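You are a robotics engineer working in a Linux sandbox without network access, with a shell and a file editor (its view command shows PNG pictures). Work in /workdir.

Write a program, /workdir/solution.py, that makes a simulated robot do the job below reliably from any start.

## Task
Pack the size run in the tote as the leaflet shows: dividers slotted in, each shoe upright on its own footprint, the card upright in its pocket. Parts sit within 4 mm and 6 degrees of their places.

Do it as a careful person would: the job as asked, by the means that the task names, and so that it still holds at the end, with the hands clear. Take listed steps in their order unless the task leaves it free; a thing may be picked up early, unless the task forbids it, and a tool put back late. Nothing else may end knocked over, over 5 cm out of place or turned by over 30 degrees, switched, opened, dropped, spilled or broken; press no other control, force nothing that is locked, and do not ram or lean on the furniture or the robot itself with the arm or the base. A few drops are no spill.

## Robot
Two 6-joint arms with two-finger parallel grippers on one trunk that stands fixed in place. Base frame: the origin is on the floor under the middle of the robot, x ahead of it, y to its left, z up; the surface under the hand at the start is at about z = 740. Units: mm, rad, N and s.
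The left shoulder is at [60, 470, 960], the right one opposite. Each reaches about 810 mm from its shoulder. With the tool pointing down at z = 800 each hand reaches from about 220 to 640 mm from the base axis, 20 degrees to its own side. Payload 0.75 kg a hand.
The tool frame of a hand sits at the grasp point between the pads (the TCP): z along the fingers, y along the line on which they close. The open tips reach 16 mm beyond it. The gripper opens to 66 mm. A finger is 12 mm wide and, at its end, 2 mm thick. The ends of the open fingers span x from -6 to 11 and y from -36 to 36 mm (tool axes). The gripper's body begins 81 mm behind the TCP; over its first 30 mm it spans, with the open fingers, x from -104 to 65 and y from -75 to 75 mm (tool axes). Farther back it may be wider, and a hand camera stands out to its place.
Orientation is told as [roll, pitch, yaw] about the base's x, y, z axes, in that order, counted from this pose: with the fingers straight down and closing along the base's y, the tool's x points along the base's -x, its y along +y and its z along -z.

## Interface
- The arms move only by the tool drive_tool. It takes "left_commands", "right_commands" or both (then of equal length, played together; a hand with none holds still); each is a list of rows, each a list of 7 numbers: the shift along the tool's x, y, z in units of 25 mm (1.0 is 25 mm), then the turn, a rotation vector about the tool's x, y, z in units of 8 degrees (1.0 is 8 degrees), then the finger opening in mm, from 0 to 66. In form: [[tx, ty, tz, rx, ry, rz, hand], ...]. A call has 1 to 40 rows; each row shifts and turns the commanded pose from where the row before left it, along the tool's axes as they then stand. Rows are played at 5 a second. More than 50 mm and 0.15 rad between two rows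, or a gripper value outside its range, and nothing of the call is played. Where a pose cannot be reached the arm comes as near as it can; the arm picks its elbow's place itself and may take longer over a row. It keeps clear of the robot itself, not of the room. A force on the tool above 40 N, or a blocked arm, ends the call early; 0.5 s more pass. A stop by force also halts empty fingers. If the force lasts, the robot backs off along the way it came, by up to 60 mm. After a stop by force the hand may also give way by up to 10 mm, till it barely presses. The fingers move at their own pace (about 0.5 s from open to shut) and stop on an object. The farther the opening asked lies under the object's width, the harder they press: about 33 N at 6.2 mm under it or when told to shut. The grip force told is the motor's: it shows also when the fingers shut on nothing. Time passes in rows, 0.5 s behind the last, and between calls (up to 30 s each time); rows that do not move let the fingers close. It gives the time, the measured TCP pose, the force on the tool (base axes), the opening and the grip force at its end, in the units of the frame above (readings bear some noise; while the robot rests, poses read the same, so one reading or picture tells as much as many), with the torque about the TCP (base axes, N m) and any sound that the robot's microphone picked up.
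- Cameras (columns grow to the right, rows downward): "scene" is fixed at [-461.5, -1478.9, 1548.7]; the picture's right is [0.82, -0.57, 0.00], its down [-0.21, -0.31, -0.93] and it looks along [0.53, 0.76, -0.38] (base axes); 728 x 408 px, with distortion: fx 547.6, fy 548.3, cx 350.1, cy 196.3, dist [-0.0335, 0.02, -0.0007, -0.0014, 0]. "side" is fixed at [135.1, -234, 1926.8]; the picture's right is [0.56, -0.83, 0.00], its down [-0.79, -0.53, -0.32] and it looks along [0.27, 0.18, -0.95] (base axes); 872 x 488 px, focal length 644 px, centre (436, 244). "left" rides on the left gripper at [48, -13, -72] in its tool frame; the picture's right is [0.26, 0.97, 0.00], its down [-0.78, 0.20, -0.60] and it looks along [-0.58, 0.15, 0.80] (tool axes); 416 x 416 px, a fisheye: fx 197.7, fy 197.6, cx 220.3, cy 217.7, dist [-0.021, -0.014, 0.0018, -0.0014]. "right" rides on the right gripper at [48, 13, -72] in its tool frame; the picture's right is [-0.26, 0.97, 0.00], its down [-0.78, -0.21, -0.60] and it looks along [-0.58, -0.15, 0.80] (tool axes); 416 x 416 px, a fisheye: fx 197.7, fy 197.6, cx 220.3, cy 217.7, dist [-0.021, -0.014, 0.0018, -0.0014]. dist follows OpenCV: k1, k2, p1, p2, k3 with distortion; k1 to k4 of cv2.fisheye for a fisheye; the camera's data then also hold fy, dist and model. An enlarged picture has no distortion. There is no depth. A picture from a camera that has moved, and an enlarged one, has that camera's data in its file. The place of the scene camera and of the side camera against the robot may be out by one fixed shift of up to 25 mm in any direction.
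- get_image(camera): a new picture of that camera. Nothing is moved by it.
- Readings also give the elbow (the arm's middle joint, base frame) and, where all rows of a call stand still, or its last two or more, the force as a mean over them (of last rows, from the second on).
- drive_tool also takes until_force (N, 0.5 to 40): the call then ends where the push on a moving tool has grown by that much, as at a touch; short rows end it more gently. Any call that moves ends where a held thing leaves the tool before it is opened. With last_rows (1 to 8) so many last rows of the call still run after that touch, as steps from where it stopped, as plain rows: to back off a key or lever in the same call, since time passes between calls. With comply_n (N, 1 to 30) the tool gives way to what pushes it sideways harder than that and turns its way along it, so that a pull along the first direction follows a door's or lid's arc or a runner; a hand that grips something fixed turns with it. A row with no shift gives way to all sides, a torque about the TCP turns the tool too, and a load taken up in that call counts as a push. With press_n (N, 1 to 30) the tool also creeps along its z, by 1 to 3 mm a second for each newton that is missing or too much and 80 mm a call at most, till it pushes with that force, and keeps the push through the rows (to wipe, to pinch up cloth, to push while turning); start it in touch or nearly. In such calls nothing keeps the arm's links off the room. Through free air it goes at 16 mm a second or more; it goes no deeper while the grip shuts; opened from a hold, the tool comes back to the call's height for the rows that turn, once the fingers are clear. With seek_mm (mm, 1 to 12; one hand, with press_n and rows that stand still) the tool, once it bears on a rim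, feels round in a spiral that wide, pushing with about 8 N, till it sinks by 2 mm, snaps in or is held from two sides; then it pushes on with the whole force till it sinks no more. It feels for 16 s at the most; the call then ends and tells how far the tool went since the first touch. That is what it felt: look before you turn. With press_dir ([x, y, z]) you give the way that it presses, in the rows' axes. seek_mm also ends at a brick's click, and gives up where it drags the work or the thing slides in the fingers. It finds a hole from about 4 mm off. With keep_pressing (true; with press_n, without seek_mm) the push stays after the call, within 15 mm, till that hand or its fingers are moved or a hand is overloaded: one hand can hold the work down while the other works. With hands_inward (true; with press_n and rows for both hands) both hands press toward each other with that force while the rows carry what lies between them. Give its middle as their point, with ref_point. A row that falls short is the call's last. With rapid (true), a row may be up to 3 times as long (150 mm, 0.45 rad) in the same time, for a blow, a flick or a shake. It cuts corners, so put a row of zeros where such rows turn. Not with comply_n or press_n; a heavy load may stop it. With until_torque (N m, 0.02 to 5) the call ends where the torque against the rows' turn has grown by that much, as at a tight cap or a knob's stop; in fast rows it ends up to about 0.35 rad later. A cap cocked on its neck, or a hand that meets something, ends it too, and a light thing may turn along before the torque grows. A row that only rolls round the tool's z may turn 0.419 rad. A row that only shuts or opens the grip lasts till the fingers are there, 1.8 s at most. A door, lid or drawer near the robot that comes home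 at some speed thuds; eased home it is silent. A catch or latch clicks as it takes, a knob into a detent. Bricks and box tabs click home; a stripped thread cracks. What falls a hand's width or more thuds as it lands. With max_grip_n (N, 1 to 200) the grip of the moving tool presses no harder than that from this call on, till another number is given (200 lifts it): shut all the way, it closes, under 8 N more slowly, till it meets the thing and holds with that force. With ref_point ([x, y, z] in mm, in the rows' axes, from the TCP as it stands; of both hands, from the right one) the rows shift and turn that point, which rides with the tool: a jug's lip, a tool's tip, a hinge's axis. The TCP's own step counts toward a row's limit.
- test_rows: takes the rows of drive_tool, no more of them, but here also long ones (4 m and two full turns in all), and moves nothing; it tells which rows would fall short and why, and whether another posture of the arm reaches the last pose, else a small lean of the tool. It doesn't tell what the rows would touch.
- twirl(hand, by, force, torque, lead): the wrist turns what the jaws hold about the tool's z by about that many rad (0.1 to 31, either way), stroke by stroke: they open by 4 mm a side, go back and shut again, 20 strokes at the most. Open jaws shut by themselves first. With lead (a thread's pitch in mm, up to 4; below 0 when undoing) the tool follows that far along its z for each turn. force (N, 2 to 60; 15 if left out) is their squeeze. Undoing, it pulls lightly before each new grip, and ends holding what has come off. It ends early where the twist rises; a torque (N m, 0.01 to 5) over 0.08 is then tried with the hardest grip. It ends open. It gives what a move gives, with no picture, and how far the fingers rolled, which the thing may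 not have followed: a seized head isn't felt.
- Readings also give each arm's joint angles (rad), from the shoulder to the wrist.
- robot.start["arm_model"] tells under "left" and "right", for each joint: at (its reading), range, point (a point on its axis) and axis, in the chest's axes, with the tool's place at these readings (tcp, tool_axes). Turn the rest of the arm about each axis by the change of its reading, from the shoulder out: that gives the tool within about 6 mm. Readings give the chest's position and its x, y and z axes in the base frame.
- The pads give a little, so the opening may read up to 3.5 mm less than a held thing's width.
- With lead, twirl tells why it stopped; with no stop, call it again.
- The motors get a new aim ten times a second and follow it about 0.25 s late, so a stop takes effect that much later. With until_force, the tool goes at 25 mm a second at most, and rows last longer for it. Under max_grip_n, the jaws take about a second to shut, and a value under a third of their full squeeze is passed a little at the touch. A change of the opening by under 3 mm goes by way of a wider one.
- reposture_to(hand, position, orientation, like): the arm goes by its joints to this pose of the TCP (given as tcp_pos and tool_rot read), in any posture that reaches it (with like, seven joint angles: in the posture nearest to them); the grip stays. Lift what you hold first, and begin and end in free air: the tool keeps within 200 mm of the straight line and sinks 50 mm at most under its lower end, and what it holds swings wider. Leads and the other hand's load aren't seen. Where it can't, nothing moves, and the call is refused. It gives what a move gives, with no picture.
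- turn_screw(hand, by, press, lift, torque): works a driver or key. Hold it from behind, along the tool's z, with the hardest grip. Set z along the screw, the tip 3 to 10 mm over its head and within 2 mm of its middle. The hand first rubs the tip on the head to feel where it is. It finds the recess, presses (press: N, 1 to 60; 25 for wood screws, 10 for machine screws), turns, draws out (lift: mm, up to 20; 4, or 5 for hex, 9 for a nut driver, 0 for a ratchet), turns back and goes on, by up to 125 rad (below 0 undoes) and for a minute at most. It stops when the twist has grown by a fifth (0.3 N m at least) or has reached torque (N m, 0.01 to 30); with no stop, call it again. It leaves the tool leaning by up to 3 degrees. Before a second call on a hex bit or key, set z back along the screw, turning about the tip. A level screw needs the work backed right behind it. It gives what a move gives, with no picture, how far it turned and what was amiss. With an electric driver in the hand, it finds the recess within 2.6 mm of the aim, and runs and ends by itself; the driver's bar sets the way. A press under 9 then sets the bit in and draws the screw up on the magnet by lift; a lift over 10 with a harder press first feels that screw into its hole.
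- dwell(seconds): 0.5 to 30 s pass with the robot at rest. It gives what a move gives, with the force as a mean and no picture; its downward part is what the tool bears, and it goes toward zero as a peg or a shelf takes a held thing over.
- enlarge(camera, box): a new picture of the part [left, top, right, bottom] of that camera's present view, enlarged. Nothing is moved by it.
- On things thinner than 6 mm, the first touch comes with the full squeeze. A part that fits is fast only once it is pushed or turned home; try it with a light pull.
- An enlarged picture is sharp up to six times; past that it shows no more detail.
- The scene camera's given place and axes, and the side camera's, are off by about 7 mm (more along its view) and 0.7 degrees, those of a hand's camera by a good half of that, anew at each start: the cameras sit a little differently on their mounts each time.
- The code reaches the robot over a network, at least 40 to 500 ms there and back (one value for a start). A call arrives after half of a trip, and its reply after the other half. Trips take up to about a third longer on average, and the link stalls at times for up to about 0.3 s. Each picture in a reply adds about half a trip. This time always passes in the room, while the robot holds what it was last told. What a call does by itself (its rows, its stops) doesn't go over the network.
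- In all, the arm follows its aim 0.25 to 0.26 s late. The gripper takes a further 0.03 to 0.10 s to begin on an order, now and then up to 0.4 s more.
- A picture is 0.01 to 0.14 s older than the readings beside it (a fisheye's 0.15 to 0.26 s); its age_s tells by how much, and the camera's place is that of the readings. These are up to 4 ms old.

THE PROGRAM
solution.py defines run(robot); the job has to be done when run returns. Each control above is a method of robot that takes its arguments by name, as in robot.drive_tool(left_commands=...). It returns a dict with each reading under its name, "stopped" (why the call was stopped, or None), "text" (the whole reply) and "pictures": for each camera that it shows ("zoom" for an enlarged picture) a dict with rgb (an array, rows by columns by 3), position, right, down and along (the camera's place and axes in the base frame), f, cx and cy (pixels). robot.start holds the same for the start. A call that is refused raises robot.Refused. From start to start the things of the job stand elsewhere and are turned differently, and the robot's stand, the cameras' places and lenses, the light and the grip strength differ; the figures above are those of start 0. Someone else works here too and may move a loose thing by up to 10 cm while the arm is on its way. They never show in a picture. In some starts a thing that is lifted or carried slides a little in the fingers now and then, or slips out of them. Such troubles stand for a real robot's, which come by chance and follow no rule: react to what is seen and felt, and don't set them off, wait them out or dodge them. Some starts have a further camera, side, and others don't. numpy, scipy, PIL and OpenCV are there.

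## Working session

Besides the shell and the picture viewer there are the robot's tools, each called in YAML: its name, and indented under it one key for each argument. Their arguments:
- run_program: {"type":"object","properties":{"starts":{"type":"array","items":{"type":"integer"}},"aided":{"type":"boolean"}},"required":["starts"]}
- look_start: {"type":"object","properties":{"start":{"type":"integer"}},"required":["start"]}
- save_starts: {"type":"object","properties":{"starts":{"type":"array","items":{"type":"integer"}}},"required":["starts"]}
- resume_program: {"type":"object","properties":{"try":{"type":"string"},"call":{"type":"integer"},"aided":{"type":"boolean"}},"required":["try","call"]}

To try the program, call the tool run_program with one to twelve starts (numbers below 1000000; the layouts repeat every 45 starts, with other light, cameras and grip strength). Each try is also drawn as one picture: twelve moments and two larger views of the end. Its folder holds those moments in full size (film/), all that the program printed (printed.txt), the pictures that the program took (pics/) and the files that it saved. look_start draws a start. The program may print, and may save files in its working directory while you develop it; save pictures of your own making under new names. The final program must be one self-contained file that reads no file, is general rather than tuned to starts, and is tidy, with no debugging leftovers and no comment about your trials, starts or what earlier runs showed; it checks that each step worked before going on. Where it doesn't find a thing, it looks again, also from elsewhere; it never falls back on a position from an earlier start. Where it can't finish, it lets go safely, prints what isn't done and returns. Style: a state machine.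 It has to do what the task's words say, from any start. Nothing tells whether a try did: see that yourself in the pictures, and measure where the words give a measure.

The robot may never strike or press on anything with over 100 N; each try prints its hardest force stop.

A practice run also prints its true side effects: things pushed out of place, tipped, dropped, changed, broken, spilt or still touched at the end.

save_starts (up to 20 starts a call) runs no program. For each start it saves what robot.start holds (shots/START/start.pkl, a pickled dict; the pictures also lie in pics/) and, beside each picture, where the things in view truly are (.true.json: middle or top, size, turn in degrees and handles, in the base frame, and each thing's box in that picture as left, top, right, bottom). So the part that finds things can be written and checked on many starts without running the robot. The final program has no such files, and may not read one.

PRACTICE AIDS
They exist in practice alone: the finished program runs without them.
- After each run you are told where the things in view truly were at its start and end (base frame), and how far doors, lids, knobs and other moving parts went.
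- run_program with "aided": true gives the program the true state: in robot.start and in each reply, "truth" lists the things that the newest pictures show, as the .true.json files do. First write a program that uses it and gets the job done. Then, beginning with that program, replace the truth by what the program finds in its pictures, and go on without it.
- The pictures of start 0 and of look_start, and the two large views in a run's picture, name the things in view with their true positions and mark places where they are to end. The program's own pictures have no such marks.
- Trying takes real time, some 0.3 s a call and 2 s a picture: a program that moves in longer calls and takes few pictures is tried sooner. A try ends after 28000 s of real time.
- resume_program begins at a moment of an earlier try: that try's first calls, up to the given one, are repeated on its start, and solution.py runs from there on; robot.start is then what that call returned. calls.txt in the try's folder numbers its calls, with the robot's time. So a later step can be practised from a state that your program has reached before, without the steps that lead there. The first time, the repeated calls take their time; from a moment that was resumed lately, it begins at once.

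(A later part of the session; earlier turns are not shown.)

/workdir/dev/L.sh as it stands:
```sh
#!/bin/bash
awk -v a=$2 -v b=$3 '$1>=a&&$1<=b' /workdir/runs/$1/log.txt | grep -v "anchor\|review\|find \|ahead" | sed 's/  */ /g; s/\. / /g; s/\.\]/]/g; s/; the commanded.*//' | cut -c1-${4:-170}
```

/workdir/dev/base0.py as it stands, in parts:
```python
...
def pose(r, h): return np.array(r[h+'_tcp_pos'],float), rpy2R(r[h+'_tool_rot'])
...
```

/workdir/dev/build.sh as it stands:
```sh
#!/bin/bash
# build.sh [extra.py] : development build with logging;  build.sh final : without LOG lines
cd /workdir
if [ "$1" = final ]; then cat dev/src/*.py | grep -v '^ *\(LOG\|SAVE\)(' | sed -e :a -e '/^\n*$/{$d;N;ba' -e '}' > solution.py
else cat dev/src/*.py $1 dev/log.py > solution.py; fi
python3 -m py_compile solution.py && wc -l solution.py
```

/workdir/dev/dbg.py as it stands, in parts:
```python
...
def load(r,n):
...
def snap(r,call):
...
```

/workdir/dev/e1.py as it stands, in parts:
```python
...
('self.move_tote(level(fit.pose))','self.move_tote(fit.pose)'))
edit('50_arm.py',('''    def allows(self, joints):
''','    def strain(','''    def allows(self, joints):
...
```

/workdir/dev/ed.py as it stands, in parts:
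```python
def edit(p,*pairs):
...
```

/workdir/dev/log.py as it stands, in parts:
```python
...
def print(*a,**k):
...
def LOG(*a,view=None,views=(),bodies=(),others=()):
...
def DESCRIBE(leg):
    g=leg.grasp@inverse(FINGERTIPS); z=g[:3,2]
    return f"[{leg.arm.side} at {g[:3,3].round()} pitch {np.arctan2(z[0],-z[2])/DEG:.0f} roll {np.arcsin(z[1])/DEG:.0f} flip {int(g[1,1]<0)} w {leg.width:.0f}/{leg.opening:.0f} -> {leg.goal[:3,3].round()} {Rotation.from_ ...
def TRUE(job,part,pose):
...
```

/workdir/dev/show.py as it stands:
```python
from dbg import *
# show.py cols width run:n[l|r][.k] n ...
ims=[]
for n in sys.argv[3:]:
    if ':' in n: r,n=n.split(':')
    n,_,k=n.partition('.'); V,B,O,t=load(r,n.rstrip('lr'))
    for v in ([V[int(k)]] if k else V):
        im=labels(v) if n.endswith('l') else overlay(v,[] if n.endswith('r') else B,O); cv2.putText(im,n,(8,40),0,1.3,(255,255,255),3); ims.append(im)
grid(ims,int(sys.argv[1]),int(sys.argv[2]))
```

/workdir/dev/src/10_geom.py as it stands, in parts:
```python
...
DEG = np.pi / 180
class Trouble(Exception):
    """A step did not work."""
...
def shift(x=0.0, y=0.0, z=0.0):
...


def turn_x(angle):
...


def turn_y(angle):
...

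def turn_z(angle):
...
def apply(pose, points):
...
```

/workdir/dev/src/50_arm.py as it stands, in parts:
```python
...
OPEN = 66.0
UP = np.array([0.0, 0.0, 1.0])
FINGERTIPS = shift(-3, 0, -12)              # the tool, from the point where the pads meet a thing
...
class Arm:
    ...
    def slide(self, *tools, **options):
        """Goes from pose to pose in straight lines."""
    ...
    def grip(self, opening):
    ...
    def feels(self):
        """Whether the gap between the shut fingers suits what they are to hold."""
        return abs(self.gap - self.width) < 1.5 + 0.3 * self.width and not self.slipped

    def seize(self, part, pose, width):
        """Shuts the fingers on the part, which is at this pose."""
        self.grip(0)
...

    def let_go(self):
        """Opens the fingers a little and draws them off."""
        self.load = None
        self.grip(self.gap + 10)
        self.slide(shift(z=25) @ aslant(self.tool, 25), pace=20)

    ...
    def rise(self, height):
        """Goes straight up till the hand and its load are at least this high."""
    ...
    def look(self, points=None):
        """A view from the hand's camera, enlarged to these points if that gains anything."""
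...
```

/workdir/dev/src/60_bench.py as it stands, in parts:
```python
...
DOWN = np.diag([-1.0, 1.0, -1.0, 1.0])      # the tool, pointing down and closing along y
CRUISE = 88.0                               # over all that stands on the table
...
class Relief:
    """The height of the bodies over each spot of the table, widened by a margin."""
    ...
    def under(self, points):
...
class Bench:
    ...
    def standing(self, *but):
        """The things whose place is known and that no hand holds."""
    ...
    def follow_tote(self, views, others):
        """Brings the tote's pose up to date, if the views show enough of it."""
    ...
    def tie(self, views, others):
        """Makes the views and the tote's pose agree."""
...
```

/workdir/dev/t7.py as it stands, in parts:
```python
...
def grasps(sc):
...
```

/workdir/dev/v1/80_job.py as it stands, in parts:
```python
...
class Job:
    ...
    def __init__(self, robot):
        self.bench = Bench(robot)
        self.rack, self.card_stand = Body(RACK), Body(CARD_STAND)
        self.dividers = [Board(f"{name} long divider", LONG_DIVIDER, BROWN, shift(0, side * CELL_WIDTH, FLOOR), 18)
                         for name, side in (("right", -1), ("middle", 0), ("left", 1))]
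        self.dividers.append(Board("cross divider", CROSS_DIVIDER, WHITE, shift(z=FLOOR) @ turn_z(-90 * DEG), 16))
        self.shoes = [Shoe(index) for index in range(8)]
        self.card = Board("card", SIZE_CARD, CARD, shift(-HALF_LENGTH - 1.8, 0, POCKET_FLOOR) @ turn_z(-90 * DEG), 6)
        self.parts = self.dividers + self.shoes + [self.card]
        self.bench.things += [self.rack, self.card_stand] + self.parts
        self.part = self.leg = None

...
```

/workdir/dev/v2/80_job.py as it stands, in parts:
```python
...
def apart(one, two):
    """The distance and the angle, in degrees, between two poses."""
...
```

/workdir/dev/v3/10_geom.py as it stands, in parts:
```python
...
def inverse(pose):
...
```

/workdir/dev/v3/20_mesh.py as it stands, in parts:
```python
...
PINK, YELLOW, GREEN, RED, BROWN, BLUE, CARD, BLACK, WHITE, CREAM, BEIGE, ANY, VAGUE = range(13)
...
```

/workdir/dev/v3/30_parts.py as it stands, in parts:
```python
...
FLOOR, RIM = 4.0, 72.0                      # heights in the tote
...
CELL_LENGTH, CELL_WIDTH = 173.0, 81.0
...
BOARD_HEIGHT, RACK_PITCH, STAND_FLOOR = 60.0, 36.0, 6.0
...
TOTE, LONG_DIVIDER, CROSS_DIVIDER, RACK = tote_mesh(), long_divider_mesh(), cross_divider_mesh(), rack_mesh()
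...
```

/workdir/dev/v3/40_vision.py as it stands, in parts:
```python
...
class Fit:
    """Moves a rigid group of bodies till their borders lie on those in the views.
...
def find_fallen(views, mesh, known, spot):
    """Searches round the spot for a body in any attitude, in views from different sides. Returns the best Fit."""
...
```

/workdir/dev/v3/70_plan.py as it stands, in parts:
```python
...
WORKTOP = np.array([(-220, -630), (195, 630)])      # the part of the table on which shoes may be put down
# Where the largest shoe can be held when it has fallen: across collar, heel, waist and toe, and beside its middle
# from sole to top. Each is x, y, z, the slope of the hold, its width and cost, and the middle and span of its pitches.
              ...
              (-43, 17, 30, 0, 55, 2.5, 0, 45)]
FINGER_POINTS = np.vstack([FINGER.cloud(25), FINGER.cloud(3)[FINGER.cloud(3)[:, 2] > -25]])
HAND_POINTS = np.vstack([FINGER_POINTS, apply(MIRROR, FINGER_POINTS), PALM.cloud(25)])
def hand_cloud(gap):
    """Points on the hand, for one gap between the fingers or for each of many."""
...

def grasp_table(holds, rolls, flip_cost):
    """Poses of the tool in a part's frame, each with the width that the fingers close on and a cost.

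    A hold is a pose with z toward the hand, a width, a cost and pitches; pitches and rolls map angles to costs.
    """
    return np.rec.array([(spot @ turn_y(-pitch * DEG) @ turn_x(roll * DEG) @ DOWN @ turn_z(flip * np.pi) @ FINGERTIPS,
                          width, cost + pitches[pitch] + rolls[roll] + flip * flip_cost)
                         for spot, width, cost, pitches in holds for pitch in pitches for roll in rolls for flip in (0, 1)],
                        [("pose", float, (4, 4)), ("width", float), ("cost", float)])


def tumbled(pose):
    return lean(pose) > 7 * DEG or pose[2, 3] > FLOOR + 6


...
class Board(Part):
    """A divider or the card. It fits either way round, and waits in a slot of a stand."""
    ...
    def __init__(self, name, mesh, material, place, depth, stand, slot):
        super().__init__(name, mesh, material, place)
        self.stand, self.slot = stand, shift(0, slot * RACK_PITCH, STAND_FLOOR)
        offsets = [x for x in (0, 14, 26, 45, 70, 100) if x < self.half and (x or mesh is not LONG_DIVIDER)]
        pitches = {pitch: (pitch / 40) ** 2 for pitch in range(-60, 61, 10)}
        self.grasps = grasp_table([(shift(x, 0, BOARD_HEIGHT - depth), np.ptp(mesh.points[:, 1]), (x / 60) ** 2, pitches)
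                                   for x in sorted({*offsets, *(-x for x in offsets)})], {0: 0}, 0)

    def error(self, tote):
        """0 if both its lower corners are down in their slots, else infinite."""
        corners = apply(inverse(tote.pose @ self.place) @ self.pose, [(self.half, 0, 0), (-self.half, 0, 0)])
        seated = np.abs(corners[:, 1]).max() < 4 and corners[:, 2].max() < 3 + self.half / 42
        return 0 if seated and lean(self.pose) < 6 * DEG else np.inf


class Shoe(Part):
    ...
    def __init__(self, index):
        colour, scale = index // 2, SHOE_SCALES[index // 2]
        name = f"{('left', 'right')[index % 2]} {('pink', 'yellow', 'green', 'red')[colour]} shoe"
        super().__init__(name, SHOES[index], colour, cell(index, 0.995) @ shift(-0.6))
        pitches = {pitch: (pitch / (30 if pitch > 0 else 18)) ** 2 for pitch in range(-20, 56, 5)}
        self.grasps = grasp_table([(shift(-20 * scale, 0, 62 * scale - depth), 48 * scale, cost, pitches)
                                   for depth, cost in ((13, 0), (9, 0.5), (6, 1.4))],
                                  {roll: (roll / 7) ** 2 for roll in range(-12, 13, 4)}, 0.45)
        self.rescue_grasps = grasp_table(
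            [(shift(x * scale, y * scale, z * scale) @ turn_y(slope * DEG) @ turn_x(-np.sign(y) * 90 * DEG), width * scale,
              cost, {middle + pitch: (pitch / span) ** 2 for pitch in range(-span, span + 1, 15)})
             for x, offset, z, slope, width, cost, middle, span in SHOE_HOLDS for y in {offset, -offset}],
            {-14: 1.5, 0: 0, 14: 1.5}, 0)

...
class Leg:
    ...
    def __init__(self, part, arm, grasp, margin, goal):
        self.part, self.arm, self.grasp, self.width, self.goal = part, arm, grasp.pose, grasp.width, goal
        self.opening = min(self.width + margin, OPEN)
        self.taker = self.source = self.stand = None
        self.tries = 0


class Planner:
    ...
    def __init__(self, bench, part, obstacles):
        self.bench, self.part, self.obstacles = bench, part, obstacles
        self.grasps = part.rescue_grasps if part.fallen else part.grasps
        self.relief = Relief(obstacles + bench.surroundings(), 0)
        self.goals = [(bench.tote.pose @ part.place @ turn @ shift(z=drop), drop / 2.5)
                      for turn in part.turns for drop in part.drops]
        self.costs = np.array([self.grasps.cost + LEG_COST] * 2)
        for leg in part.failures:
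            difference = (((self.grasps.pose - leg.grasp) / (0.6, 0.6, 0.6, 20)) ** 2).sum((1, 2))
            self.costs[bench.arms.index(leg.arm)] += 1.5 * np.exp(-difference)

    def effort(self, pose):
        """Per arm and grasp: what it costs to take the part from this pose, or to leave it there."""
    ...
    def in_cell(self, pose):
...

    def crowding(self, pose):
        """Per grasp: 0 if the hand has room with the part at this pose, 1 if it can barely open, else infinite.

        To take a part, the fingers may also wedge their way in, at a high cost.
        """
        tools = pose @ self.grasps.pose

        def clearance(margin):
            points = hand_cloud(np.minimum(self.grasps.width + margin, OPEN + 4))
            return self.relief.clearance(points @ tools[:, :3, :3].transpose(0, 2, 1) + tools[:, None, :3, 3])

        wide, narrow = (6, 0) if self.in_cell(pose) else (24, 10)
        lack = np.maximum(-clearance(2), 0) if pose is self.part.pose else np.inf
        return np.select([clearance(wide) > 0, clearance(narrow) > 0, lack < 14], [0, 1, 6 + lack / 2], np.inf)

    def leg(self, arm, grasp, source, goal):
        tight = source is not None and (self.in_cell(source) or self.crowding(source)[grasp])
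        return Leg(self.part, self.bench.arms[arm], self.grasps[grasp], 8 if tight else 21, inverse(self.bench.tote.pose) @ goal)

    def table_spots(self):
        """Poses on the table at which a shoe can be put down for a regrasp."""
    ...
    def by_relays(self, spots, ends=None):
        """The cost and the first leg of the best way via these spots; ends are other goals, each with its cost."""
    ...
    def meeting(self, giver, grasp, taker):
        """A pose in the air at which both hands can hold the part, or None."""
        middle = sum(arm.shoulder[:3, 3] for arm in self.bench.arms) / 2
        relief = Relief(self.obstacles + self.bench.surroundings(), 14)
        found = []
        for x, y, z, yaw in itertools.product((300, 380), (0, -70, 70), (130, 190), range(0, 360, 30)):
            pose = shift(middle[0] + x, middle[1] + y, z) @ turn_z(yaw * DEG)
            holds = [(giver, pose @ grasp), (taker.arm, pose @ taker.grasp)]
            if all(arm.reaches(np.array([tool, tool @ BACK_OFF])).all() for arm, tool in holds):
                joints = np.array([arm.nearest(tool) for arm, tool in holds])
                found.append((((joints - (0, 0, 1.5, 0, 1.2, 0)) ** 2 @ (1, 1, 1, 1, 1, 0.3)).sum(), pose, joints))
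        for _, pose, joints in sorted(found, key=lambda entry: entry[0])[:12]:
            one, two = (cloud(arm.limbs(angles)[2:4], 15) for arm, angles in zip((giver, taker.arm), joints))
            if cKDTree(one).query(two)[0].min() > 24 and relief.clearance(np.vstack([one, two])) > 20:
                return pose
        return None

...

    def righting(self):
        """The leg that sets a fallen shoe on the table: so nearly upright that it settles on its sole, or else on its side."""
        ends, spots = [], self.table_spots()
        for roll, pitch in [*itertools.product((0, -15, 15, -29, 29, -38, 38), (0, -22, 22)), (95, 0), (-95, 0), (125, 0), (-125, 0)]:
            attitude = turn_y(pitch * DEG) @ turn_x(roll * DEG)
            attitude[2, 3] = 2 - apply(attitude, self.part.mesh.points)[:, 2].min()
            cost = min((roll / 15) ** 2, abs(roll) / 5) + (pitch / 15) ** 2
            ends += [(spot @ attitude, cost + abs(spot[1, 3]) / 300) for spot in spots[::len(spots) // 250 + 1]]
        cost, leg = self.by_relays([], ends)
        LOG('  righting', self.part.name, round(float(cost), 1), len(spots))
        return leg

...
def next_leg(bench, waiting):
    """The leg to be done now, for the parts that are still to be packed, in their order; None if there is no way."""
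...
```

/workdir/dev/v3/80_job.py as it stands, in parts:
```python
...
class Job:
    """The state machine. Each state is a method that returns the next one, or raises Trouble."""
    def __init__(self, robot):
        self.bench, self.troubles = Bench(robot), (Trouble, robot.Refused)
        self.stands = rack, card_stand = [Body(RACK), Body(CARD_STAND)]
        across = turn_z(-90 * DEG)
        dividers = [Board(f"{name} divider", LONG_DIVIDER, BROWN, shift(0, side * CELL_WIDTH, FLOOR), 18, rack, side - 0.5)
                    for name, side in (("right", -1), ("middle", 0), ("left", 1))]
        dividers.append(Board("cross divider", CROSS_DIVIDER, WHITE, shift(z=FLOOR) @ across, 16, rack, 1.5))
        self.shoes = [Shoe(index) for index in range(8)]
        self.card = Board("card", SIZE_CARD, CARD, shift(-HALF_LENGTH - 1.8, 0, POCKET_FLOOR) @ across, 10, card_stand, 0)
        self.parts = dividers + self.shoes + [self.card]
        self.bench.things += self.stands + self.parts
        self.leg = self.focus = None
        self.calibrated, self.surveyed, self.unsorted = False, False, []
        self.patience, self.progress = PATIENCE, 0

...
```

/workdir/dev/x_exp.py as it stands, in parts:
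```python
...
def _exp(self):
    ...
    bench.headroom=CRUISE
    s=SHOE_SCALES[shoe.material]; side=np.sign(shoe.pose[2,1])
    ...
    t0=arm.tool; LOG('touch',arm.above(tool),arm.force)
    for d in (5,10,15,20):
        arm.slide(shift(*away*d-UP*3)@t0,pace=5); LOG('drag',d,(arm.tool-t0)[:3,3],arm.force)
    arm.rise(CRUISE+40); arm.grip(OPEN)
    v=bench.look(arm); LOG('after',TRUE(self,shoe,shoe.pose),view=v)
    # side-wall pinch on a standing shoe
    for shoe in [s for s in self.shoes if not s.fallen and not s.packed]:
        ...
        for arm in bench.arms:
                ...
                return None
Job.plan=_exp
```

```bash
cd /workdir/dev && ./L.sh 025_start51 900 2000 150 | grep -v settle; python3 show.py 3 1200 025_start51:0 025_start51:1 025_start51:3 2>&1 | tail -3
```

```text
905 0s == <lambda> None 
905 0s == _exp None 
908 1368s before est [ 79.2 -202 24.8] -5.1 90.4 true [ 80.5 -201 25 ] 85.0 90 [v0]
909 1369s lower 57 stray 0.8 lag 1.8 [1.9 0.7 2.3] 9.7 
910 1370s lower 49 stray 0.6 lag -0.7 [2.1 1.5 1.7] 9.7 
911 1371s lower 38 stray 0.7 lag -1.2 [1.6 1.4 2.6] 9.7 
912 1372s lower 28 stray 0.5 lag -0.9 [1.7 0.5 2.1] 9.7 
913 1373s lower 18 stray 1.2 lag -0.4 [0.9 0.8 1.8] 9.7 
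914 1374s lower 9 stray 1.3 lag -0.3 [1.5 0.4 2.2] 9.7 
915 1375s lower 0 stray 0.6 lag 1.0 [1.2 1.5 2.2] 9.7 
916 1376s lower 13 stray 0.5 lag -0.7 [1 1.1 2.2] 9.7 
917 1377s lower 11 stray 0.6 lag -0.8 [1.2 0.6 3.3] 9.7 
918 1378s lower 8 stray 0.4 lag 1.4 [ 2.7 0.8 10.8] 9.3 
919 1378s lower 7 stray 0.9 lag 1.6 [ 2.8 1.2 12.3] 9.5 
919 1378s touch 1.0630783489192055 [ 2.8 1.2 12.3] 
920 1380s drag 5 [ 0.15 -1.66 1.92] [9.2 5.9 1.1] 
921 1381s drag 10 [-1.17 -2.51 1.55] [9.5 6 2.7] 
922 1382s drag 15 [ -1.01 -11.51 0.33] [7 6.6 3.9] 
923 1383s drag 20 [ -1.73 -13.19 0.45] [6.3 6.6 4.3] 
928 1389s after est [ 79.2 -202 24.8] -5.1 90.4 true [ 81.5 -200 25 ] 87.0 90 [v1]
932 1397s refit left yellow shoe 0.83 109 [-1.01 1.91 0.48 0.47 -0.29 0.28] est [-157.1 464 34.6] 77.0 0.9 true [-156.5 466 33 ] 77.0 0 [v2]
935 1400s lower 85 stray 2.0 lag 1.6 [ 1.1 -1.1 3.6] 17.8 
936 1401s lower 81 stray 1.3 lag 0.5 [0.5 0.7 4 ] 17.8 
937 1402s lower 76 stray 0.5 lag 1.5 [ 0.7 -0.7 3.4] 17.8 
938 1403s lower 71 stray 0.7 lag 0.3 [0.5 0.6 3.6] 17.8 
939 1404s lower 65 stray 0.5 lag -0.3 [ 0.8 -0.3 3.6] 17.8 
940 1405s lower 59 stray 0.8 lag 0.8 [ 1.4 -0.1 4.2] 17.8 
941 1406s lower 54 stray 0.7 lag 0.9 [ 1.3 -0.3 4.3] 17.8 
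942 1407s lower 49 stray 0.6 lag 0.0 [ 0.5 -0.4 3.8] 17.8 
943 1408s lower 44 stray 0.7 lag -0.6 [ 1.5 -0.3 3.9] 17.8 
944 1409s lower 38 stray 1.2 lag -0.3 [ 0.7 -0.4 3.6] 17.8 
945 1410s lower 32 stray 0.6 lag 0.2 [ 0.7 -0.3 3.1] 17.8 
946 1410s lower 27 stray 0.7 lag -0.1 [1.1 0.1 2.8] 17.8 
947 1411s lower 22 stray 0.3 lag -0.4 [1.1 0.6 3.6] 17.8 
948 1412s lower 16 stray 0.7 lag -0.2 [ 1.6 -0.2 3.6] 17.8 
949 1413s lower 10 stray 0.8 lag 0.0 [ 1.1 -0.4 3.4] 17.8 
950 1414s lower 5 stray 0.7 lag 0.5 [ 0.3 -0.8 3.3] 17.8 
951 1415s lower 0 stray 0.4 lag 0.3 [1.8 0.5 3.3] 17.8 
952 1416s pinch 6.5 0.05554838107632776 
955 1419s lifted 6.5 [v3]
955 1419s est [-157.1 464 94.6] 77.0 0.9 true [-153.5 466 96 ] 76.0 2 
955 1419s END real 675 sim 32 cpu 2 
```

View /workdir/runs/025_start51/film.png

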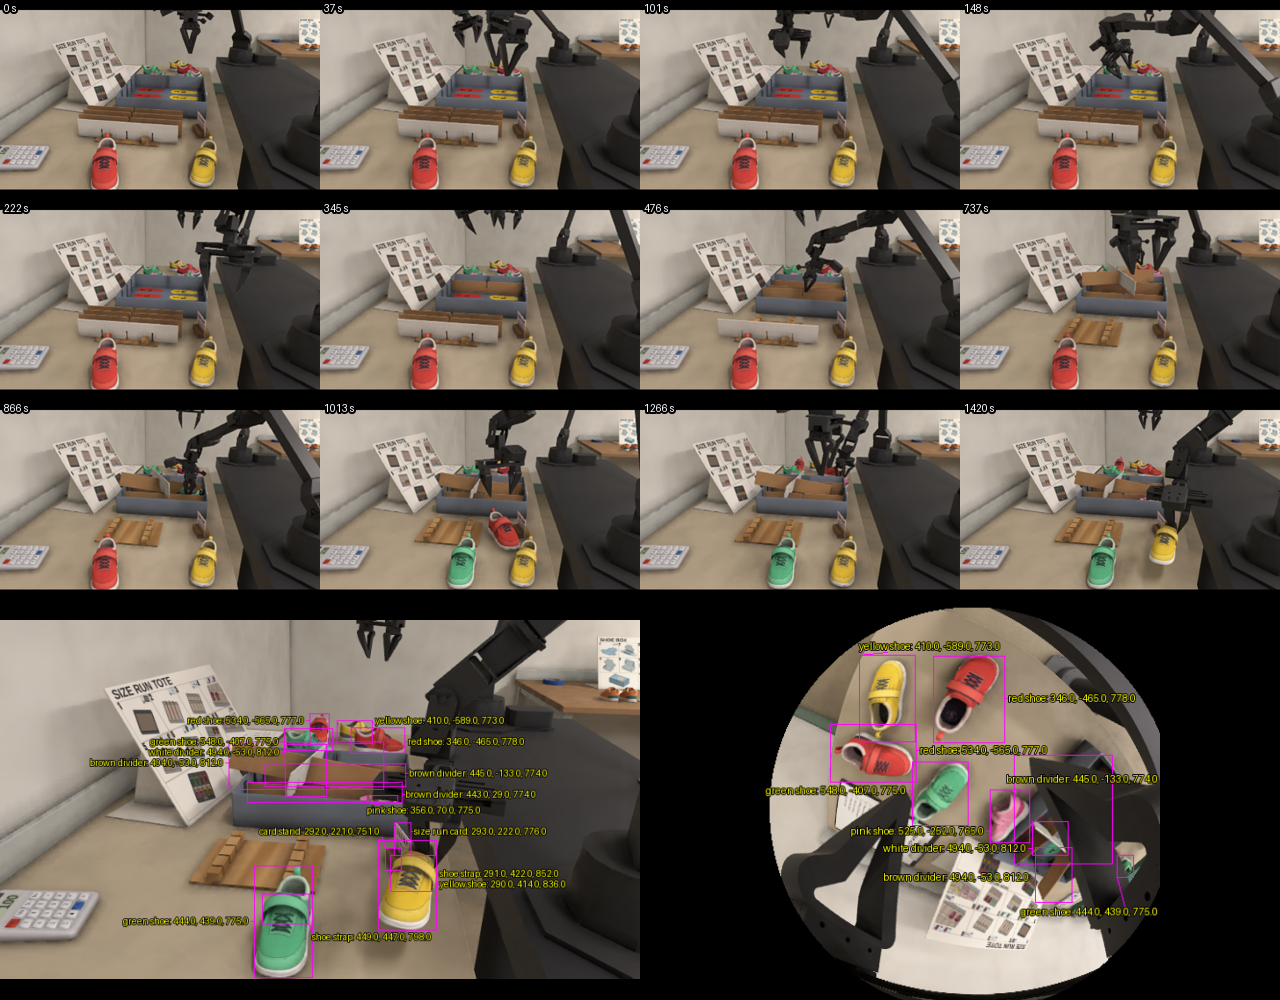

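```bash
cd /workdir/dev && python3 - <<'E'
s=open('x_exp.py').read()
a=s.index("    for d in (5,10"); b=s.index("    arm.rise(CRUISE+40)")
s=s[:a]+'''    depth=5
    for d in (5,10,15,20,25,30):
        arm.slide(shift(*away*d-UP*depth)@t0,pace=5); LOG('drag',d,depth,(arm.tool-t0)[:3,3],arm.force); depth+=np.clip((12-arm.force[2])/4,-2,2)
'''+s[b:]
a=s.index("    # side-wall"); b=s.index("Job.plan=")
s=s[:a]+s[b:]
open('x_exp.py','w').write(s)
E
./build.sh dev/x_exp.py
```

```text
2079 solution.py
```

resume_program:
  try: "024_start51"
  call: 905
  aided: true

```text
start 51: the program ran to its end; ended at 1400 s after 31 calls; force stops 0; side effects: none; picture: runs/026_start51/film.png
truly, at the start (base frame, mm): brown divider middle [526.0, 196.0, 776.0], turned 1.0 degrees; brown divider middle [525.0, 232.0, 776.0], turned 1.0 degrees; brown divider middle [525.0, 268.0, 776.0], turned 1.0 degrees; white divider middle [524.0, 304.0, 776.0], turned 1.0 degrees; pink shoe middle [335.0, -384.0, 771.0], turned -89.0 degrees; pink shoe middle [532.0, -292.0, 771.0], turned -70.0 degrees; yellow shoe middle [287.0, 414.0, 773.0], turned -13.0 degrees; yellow shoe middle [410.0, -589.0, 773.0], turned 115.0 degrees; green shoe middle [341.0, -289.0, 775.0], turned -83.0 degrees; green shoe middle [548.0, -407.0, 775.0], turned 75.0 degrees; red shoe middle [346.0, -465.0, 778.0], turned 92.0 degrees; red shoe middle [537.0, 465.0, 777.0], turned 14.0 degrees; size run card middle [293.0, 222.0, 776.0], turned -72.0 degrees; grooved tote middle [441.0, -50.0, 776.0], turned -90.0 degrees; card stand middle [292.0, 221.0, 751.0], turned -72.0 degrees; shoe strap middle [288.0, 421.0, 790.0], turned to -0.0 degrees (shut 0.0, open 110.0)
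truly, at the end (base frame, mm): brown divider middle [445.0, -133.0, 774.0], turned -180.0 degrees; brown divider middle [494.0, -53.0, 812.0], turned 17.0 degrees; brown divider middle [443.0, 29.0, 774.0], turned 0.0 degrees; white divider middle [494.0, -53.0, 811.0], turned -95.0 degrees; pink shoe middle [356.0, 70.0, 775.0], turned -90.0 degrees; pink shoe middle [527.0, -248.0, 765.0], turned 1.0 degrees; yellow shoe middle [287.0, 414.0, 773.0], turned -13.0 degrees; yellow shoe middle [410.0, -589.0, 773.0], turned 115.0 degrees; green shoe middle [444.0, 439.0, 775.0], turned -1.0 degrees; green shoe middle [548.0, -407.0, 775.0], turned 75.0 degrees; red shoe middle [346.0, -465.0, 778.0], turned 92.0 degrees; red shoe middle [534.0, -565.0, 777.0], turned 0.0 degrees; size run card middle [293.0, 222.0, 776.0], turned -72.0 degrees; shoe strap middle [534.0, -263.0, 765.0], turned to -0.0 degrees (shut 0.0, open 110.0); shoe strap middle [540.0, -405.0, 793.0], turned to -0.0 degrees (shut 0.0, open 110.0); shoe strap middle [288.0, 421.0, 790.0], turned to -0.0 degrees (shut 0.0, open 110.0)
truly, parts that move: shoe strap turns from 0 (shut) to 110 (open) degrees: -0 at the start, -0 to -0 on the way, -0 at the end; shoe strap turns from 0 (shut) to 110 (open) degrees: -0 at the start, -0 to -0 on the way, -0 at the end; shoe strap turns from 0 (shut) to 110 (open) degrees: -0 at the start, -0 to -0 on the way, -0 at the end; shoe strap turns from 0 (shut) to 110 (open) degrees: -0 at the start, -0 to -0 on the way, -0 at the end; shoe strap turns from 0 (shut) to 110 (open) degrees: -0 at the start, -0 to -0 on the way, -0 at the end; shoe strap turns from 0 (shut) to 110 (open) degrees: 0 at the start, 0 to 0.1 on the way, 0.1 at the end; shoe strap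 turns from 0 (shut) to 110 (open) degrees: -0 at the start, -0 to -0 on the way, -0 at the end; shoe strap turns from 0 (shut) to 110 (open) degrees: -0 at the start, -0 to -0 on the way, -0 at the end
```

```bash
cd /workdir/dev && ./L.sh 026_start51 917 2000 150 | grep -v settle
```

```text
917 1377s lower 8 stray 0.4 lag 1.4 [1.6 0.8 8.3] 9.3 
918 1378s lower 7 stray 1.4 lag 1.6 [ 4.3 2.1 11.6] 9.2 
919 1379s lower 7 stray 0.7 lag 1.3 [-1.5 0.3 9.6] 9.5 
920 1380s lower 7 stray 0.7 lag 1.7 [ 0 -1 10.2] 9.5 
921 1380s lower 7 stray 0.3 lag 1.7 [-3.6 -2.6 7.8] 9.9 
922 1381s lower 7 stray 0.6 lag 2.2 [-3.9 -2.3 9.6] 9.7 
923 1382s lower 7 stray 0.5 lag 1.8 [-5 -3.1 10.1] 9.6 
924 1383s lower 7 stray 1.0 lag 2.1 [-1.4 -0.5 13.1] 9.3 
924 1383s touch 1.3314911946269348 [-1.4 -0.5 13.1] 
925 1384s drag 5 5 [-0.11 0.14 -0.88] [ 2.9 2.8 16.8] 
926 1386s drag 10 3.8 [-1.05 -1.11 -0.01] [6.5 6 5 ] 
927 1387s drag 15 5.55 [-1.35 -8.69 -0.45] [3 4.8 6 ] 
928 1389s drag 20 7.05 [-1.79 -7.95 -1.76] [ 0 6.2 19.9] 
929 1391s drag 25 5.075 [ -4.76 -18.93 1.94] [ 1.6 6 12.3] 
930 1393s drag 30 5.0 [ -3.13 -20.9 1.4 ] [-2.5 5.9 26.7] 
936 1400s after est [ 79.2 -202 24.8] -5.1 90.4 true [ 83.5 -196 25 ] 91.0 90 [v1]
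936 1400s END real 22 sim 22 cpu 1 
```

```bash
cd /workdir/dev && cat > e2.py <<'E'
from ed import edit
edit('50_arm.py',
('''        return abs(self.gap - self.width) < 1.5 + 0.3 * self.width and not self.slipped

    def seize(self, part, pose, width):
''','    def let_go','''        return self.gap > 0.7 * self.width - 1.5 and not self.slipped

    def seize(self, part, pose, grasp):
        """Shuts the fingers on the part, which is at this pose."""
        self.grip(0)
        LOG('  gap', self.gap, round(grasp.width, 1), round(grasp.widest, 1))
        self.width, self.slipped = grasp.width, False
        if not self.feels():
            raise Trouble(f"the fingers have missed the {part.name}")
        if self.gap > grasp.widest:
            raise Trouble(f"the fingers have caught more than the {part.name}")
        self.load, self.hold = part, inverse(self.tool) @ pose

'''))
edit('70_plan.py',
('# Where the largest shoe can be held','FINGER_POINTS =','''# Where the largest shoe can be held. Each is x, y, z; the slope and the roll of the hold; its width and by how much
# that is in doubt; its cost; and the middle and the span of its pitches.
SHOE_HOLDS = [
    (-20, 0, 46, 0, 0, 48, 4, 0, 30, 60),           # across the collar,
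    (-44, 0, 32, 0, 0, 49, 5, 1, 90, 90),           # the heel,
    (-22, 0, 12, 0, 0, 52, 5, 1, 180, 60),          # the waist
    (60, 0, 16, 0, 0, 54, 9, 3, -90, 90),           # and the toe;
    (48, 9, 22, 10, 90, 38, 12, 1, 0, 45),          # from the sole to the top;
    (27, 7, 27, 10, 90, 50, 12, 1.5, 0, 45),
    (-43, 17, 30, 0, 90, 55, 12, 2.5, 0, 45),
    (42, 19, 22, 10, 90, 37, 12, 3, 0, 45),
    (-28, 20.5, 49, 0, 0, 7, 3, 2.2, 0, 30)]        # by a side wall
'''),
('def grasp_table(','def tumbled','''def grasp_table(holds, flip_cost=0):
    """Poses of the tool in a part's frame, each with the usual and the widest gap between the fingers, and a cost.

    A hold is a pose with z toward the hand, a width, its doubt, a cost, and the costs of its pitches and rolls.
    """
    return np.rec.array(
        [(spot @ turn_y(-pitch * DEG) @ turn_x(roll * DEG) @ DOWN @ turn_z(flip * np.pi) @ FINGERTIPS,
          width, width + doubt + (roll / 12) ** 2, cost + pitches[pitch] + rolls[roll] + flip * flip_cost)
         for spot, width, doubt, cost, pitches, rolls in holds
         for pitch, roll, flip in itertools.product(pitches, rolls, (0, 1))],
        [("pose", float, (4, 4)), ("width", float), ("widest", float), ("cost", float)])


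'''),
('''        self.grasps = grasp_table([(shift(x, 0, BOARD''','''
    def error(self, tote):
        """0 if''','''        thickness = np.ptp(mesh.points[:, 1])
        self.grasps = grasp_table([(shift(x, 0, BOARD_HEIGHT - depth), thickness, 2.2, (x / 60) ** 2, pitches, {0: 0})
                                   for x in sorted({*offsets, *(-x for x in offsets)})])
'''),
('''        self.grasps = grasp_table([(shift(-20 * scale''','''
    def error(self, tote):
        """How far''','''        rolls = {roll: (roll / 7) ** 2 for roll in range(-12, 13, 4)}
        by_collar = [(shift(-20 * scale, 0, 62 * scale - depth), 48 * scale, 3.5, cost, pitches, rolls)
                     for depth, cost in ((13, 0), (9, 0.5), (6, 1.4))]
        by_wall = [(shift((pitch / 5 - 30) * scale, y * scale, 49 * scale), 7 * scale, 3, 3.5,
                    {pitch: (pitch / 18) ** 2}, {0: 0}) for y in (-20.5, 20.5) for pitch in range(-20, 41, 10)]
        self.grasps = grasp_table(by_collar + by_wall, 0.45)
        self.rescue_grasps = grasp_table(
            [(shift(x * scale, side * y * scale, z * scale) @ turn_y(slope * DEG) @ turn_x(-side * roll * DEG),
              width * scale, doubt, cost, {middle + pitch: (pitch / span) ** 2 for pitch in range(-span, span + 1, 15)},
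              {more: abs(more) / 9 for more in range(-39, 40, 13) if abs(more) < 30 or width < 10})
             for x, y, z, slope, roll, width, doubt, cost, middle, span in SHOE_HOLDS for side in {1, -1 if y else 1}])
'''),
('''        self.part, self.arm, self.grasp, self.width, self.goal = part, arm, grasp.pose, grasp.width, goal
        self.opening = min(self.width + margin, OPEN)
''','''        self.part, self.arm, self.grasp, self.goal = part, arm, grasp, goal
        self.opening = min(grasp.width + margin, OPEN)
'''),
('self.grasps.pose - leg.grasp)','self.grasps.pose - leg.grasp.pose)'),
('pose @ taker.grasp)','pose @ taker.grasp.pose)'),
('    def crowding(','    def leg(self','''    def crowding(self, pose):
        """Per grasp: 0 if the fingers have room to open with the part at this pose, 1 if barely, else infinite.

        To take a part, they may also wedge their way in where only their tips have room, at a high cost.
        """
        tools = pose @ self.grasps.pose
        room, least = {}, np.inf
        for margin in (0, 6) if self.in_cell(pose) else (0, 6, 11, 17, 24):
            hand = hand_cloud(np.minimum(self.grasps.width + margin, OPEN + 4))
            points = hand @ tools[:, :3, :3].transpose(0, 2, 1) + tools[:, None, :3, 3]
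            room[margin] = least = np.minimum(least, points[..., 2] - self.relief.under(points))
        tips = room[6][:, HAND_POINTS[:, 2] > 10].min(1) > 2
        lack = np.where(tips & (pose is self.part.pose), np.maximum(-room[6].min(1), 0), np.inf)
        narrow = room[0 if self.in_cell(pose) else 11]
        return np.select([least.min(1) > 0, narrow.min(1) > 0, lack < 20], [0, 1, 3 + lack / 2], np.inf)

'''),
('    def righting(','''        LOG('  righting\'''','''    def righting(self):
        """The leg that sets a fallen shoe on the table: so that it settles on its sole, or else on its side."""
        best = np.argsort((self.effort(self.part.pose) + self.costs / 2).min(0) + self.crowding(self.part.pose))[:80]
        self.grasps, self.costs = self.grasps[best], self.costs[:, best]
        spots, cramped = self.table_spots(), Relief(self.obstacles, 45)
        spots = [(spot, abs(spot[1, 3]) / 300 + 1.5 * cramped.under(apply(spot, self.part.mesh.points)).any())
                 for spot in spots[::len(spots) // 400 + 1]]
        ends = []
        for roll, pitch in [*itertools.product((0, -15, 15, -29, 29, -38, 38), (0, -22, 22)),
                            *itertools.product((95, -95, 125, -125), (0,))]:
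            attitude = turn_y(pitch * DEG) @ turn_x(roll * DEG)
            attitude[2, 3] = 2 - apply(attitude, self.part.mesh.points)[:, 2].min()
            cost = min((roll / 15) ** 2, abs(roll) / 5) + (pitch / 15) ** 2
            ends += [(spot @ attitude, cost + more) for spot, more in spots]
        cost, leg = self.by_relays([], ends)
'''))
edit('80_job.py',
('self.leg.arm, self.leg.grasp\n','self.leg.arm, self.leg.grasp.pose\n'),
('''        view = bench.look(arm)
        change =''','''        view = bench.look(arm)
        if apart(part.pose, bench.tote.pose)[0] < 260:
            bench.follow_tote([view], bench.standing())
        change ='''),
('slack=8 if part.fallen else 3','slack=8 if part.fallen else 4.5'),
('part.pose, self.leg.width)','part.pose, self.leg.grasp)'),
('giver.hold @ leg.grasp\n','giver.hold @ leg.grasp.pose\n'),
('giver.hold, leg.width)','giver.hold, leg.grasp)'),
('''            fit = find_fallen(near, shoe.mesh, known, spot) if len(near) > 1 else None
            if fit and fit.quality''','''            if len(near) < 2:
                continue
            self.bench.tie(near, known)
            fit = find_fallen(near, shoe.mesh, known, spot)
            if fit.quality'''),
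('''        arm, part = self.leg.arm, self.leg.part
        part.pose, part.stand, self.focus''','''        arm, part = self.leg.arm, self.leg.part
        if not arm.feels():
            raise Trouble(f"the {part.name} has slipped from the fingers")
        part.pose, part.stand, self.focus'''),
('''        return self.plan if self.waiting else self.finish
''','''        if self.waiting:
            return self.plan
        for part in self.dividers:
            part.packed = Fit(views, [part], bench.standing(), part.play, (3, 2)).quality > 0.3
            LOG('  final', part.name, part.packed, round(Fit(views, [part], bench.standing(), part.play, (3, 2)).quality, 2))
        return self.finish
'''),
('        dividers = [Board(f','        self.shoes = [Shoe','''        self.dividers = [
            Board(f"{name} divider", LONG_DIVIDER, BROWN, shift(0, side * CELL_WIDTH, FLOOR), 18, rack, side - 0.5)
            for name, side in (("right", -1), ("middle", 0), ("left", 1))
        ] + [Board("cross divider", CROSS_DIVIDER, WHITE, shift(z=FLOOR) @ across, 16, rack, 1.5)]
'''),
('self.parts = dividers +','self.parts = self.dividers +'))
E
python3 e2.py && sed -i 's/g=leg.grasp@/g=leg.grasp.pose@/; s/{leg.width:/{leg.grasp.width:/' log.py && cat >> dbg.py <<'E'
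def fresh(r,c):
    old=snap(r,c); rob=types.SimpleNamespace(start=pickle.load(open('/workdir/shots/0/start.pkl','rb')),Refused=KeyError); job=Job(rob)
    for a,b in zip(job.bench.things,old.bench.things):
        a.pose=b.pose; a.packed=getattr(b,'packed',0)
        if getattr(b,'stand',0) is None: a.stand=None
    for a,b in zip(job.bench.arms,old.bench.arms): a.errors,a.rough_shoulder,a.readings=b.errors,b.rough_shoulder,b.readings
    return job
E
cat > t34.py <<'E'
from dbg import *
import dbg
dbg.LOG=lambda *a,**k: print('   ',*a) if 'righting' in a[0] else 0
for r,cs in (('024_start51',(433,785,905,1021)),('024_start53',(513,677,810,899,953,1204,1326,1373)),('024_start59',(544,883,1141)),('024_start49',(456,527,678,1208))):
    for c in cs:
        job=fresh(r,c); t=time.time(); leg=next_leg(job.bench,job.waiting)
        print(r[-2:],c,leg and (leg.part.name,DESCRIBE(leg),round(np.arccos(-(leg.part.pose@leg.grasp.pose)[2,2])/DEG)),round(time.time()-t,1))
E
python3 t34.py 2>&1 | sed 's/  */ /g; s/\. / /g; s/\.\]/]/g'
```

```text
 righting left green shoe 7.2 75
51 433 ('left green shoe', '[right at [-26 -19 46] pitch -15 roll 0 flip 0 w 7/28 -> [ 119 -575 -0] [-150 -0 0] ]', 14) 2.0
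 righting left pink shoe 7.4 88
51 785 ('left pink shoe', '[right at [-23 17 41] pitch -15 roll 0 flip 0 w 6/27 -> [ -91 -254 0] [180 0 0] ]', 44) 2.1
 righting right pink shoe 11.7 115
51 905 ('right pink shoe', '[right at [40 7 18] pitch 18 roll -60 flip 1 w 32/40 -> [-153 -254 7] [180 0 15] ]', 32) 2.7
 righting right pink shoe 12.2 115
51 1021 ('right pink shoe', '[right at [-36 14 25] pitch 0 roll -90 flip 0 w 46/66 -> [ -93 -255 13] [-150 -0 29] ]', 4) 2.5
 righting right red shoe 5.4 61
53 513 ('right red shoe', '[right at [-20 0 46] pitch 30 roll 0 flip 1 w 48/66 -> [-121 -255 -0] [-0 0 0] ]', 30) 1.6
53 677 ('left pink shoe', '[right at [-22 -17 41] pitch 20 roll 0 flip 0 w 6/14 -> [-87 121 4] [ 0 0 -0] ]', 20) 5.6
 righting right pink shoe 18.6 121
53 810 ('right pink shoe', '[right at [ 35 -16 18] pitch 80 roll 75 flip 1 w 31/39 -> [ 150 -256 13] [-90 -0 -29] ]', 21) 1.9
 righting right pink shoe 15.9 121
53 899 ('right pink shoe', '[left at [ 35 -16 18] pitch 38 roll 70 flip 0 w 31/39 -> [-86 575 13] [180 -0 -29] ]', 23) 1.8
 righting right pink shoe 12.1 121
53 953 ('right pink shoe', '[right at [40 -7 18] pitch 18 roll 60 flip 1 w 32/40 -> [-181 -334 7] [-90 -0 -15] ]', 33) 1.9
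 righting left yellow shoe 11.5 135
53 1204 ('left yellow shoe', '[left at [43 -8 20] pitch 55 roll 58 flip 1 w 34/55 -> [-84 497 7] [ 29 -0 -15] ]', 37) 1.8
53 1326 ('right yellow shoe', '[right at [-27 -18 44] pitch 0 roll 0 flip 1 w 6/27 -> [ -87 -121 4] [ 0 0 -0] ]', 0) 3.7
 righting right yellow shoe 6.4 217
53 1373 ('right yellow shoe', '[right at [-25 -18 44] pitch 0 roll 0 flip 0 w 6/27 -> [ 118 -249 -0] [3 0 0] ]', 33) 2.5
 righting right pink shoe 9.5 163
59 544 ('right pink shoe', '[right at [50 0 13] pitch -30 roll 0 flip 1 w 45/66 -> [-151 -335 0] [-30 0 -0] ]', 50) 2.1
 righting left green shoe 3.6 280
59 883 ('left green shoe', '[right at [-19 0 43] pitch 0 roll 0 flip 0 w 45/66 -> [ 89 -255 -0] [-0 0 -0] ]', 3) 3.8
 righting right red shoe 10.4 386
59 1141 ('right red shoe', '[left at [48 -9 22] pitch 38 roll 70 flip 1 w 38/59 -> [-89 415 8] [ -0 0 -15] ]', 24) 4.3
 righting right red shoe 4.4 116
49 456 ('right red shoe', '[left at [-20 0 46] pitch 0 roll 0 flip 1 w 48/66 -> [ 91 495 -0] [90 -0 -0] ]', 0) 1.8
 righting left green shoe 7.6 124
49 527 ('left green shoe', '[right at [-26 19 46] pitch -15 roll 0 flip 0 w 7/28 -> [ -89 -535 -0] [-150 0 -0] ]', 31) 1.9
 righting left pink shoe 5.0 116
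49 678 ('left pink shoe', '[right at [-17 0 38] pitch 45 roll 0 flip 1 w 40/61 -> [-150 -255 0] [150 0 -0] ]', 6) 1.8
49 1208 ('right green shoe', '[right at [-19 0 53] pitch 30 roll 8 flip 0 w 45/53 -> [85 40 4] [0 0 0] ]', 31) 3.4
```

```bash
cd /workdir/dev && ./build.sh dev/x_drop.py && du -sh ../runs && df -h /workdir | tail -1
```

```text
2117 solution.py
6.4G	../runs
/dev/vda        252G  8.3G   73G  11% /
```

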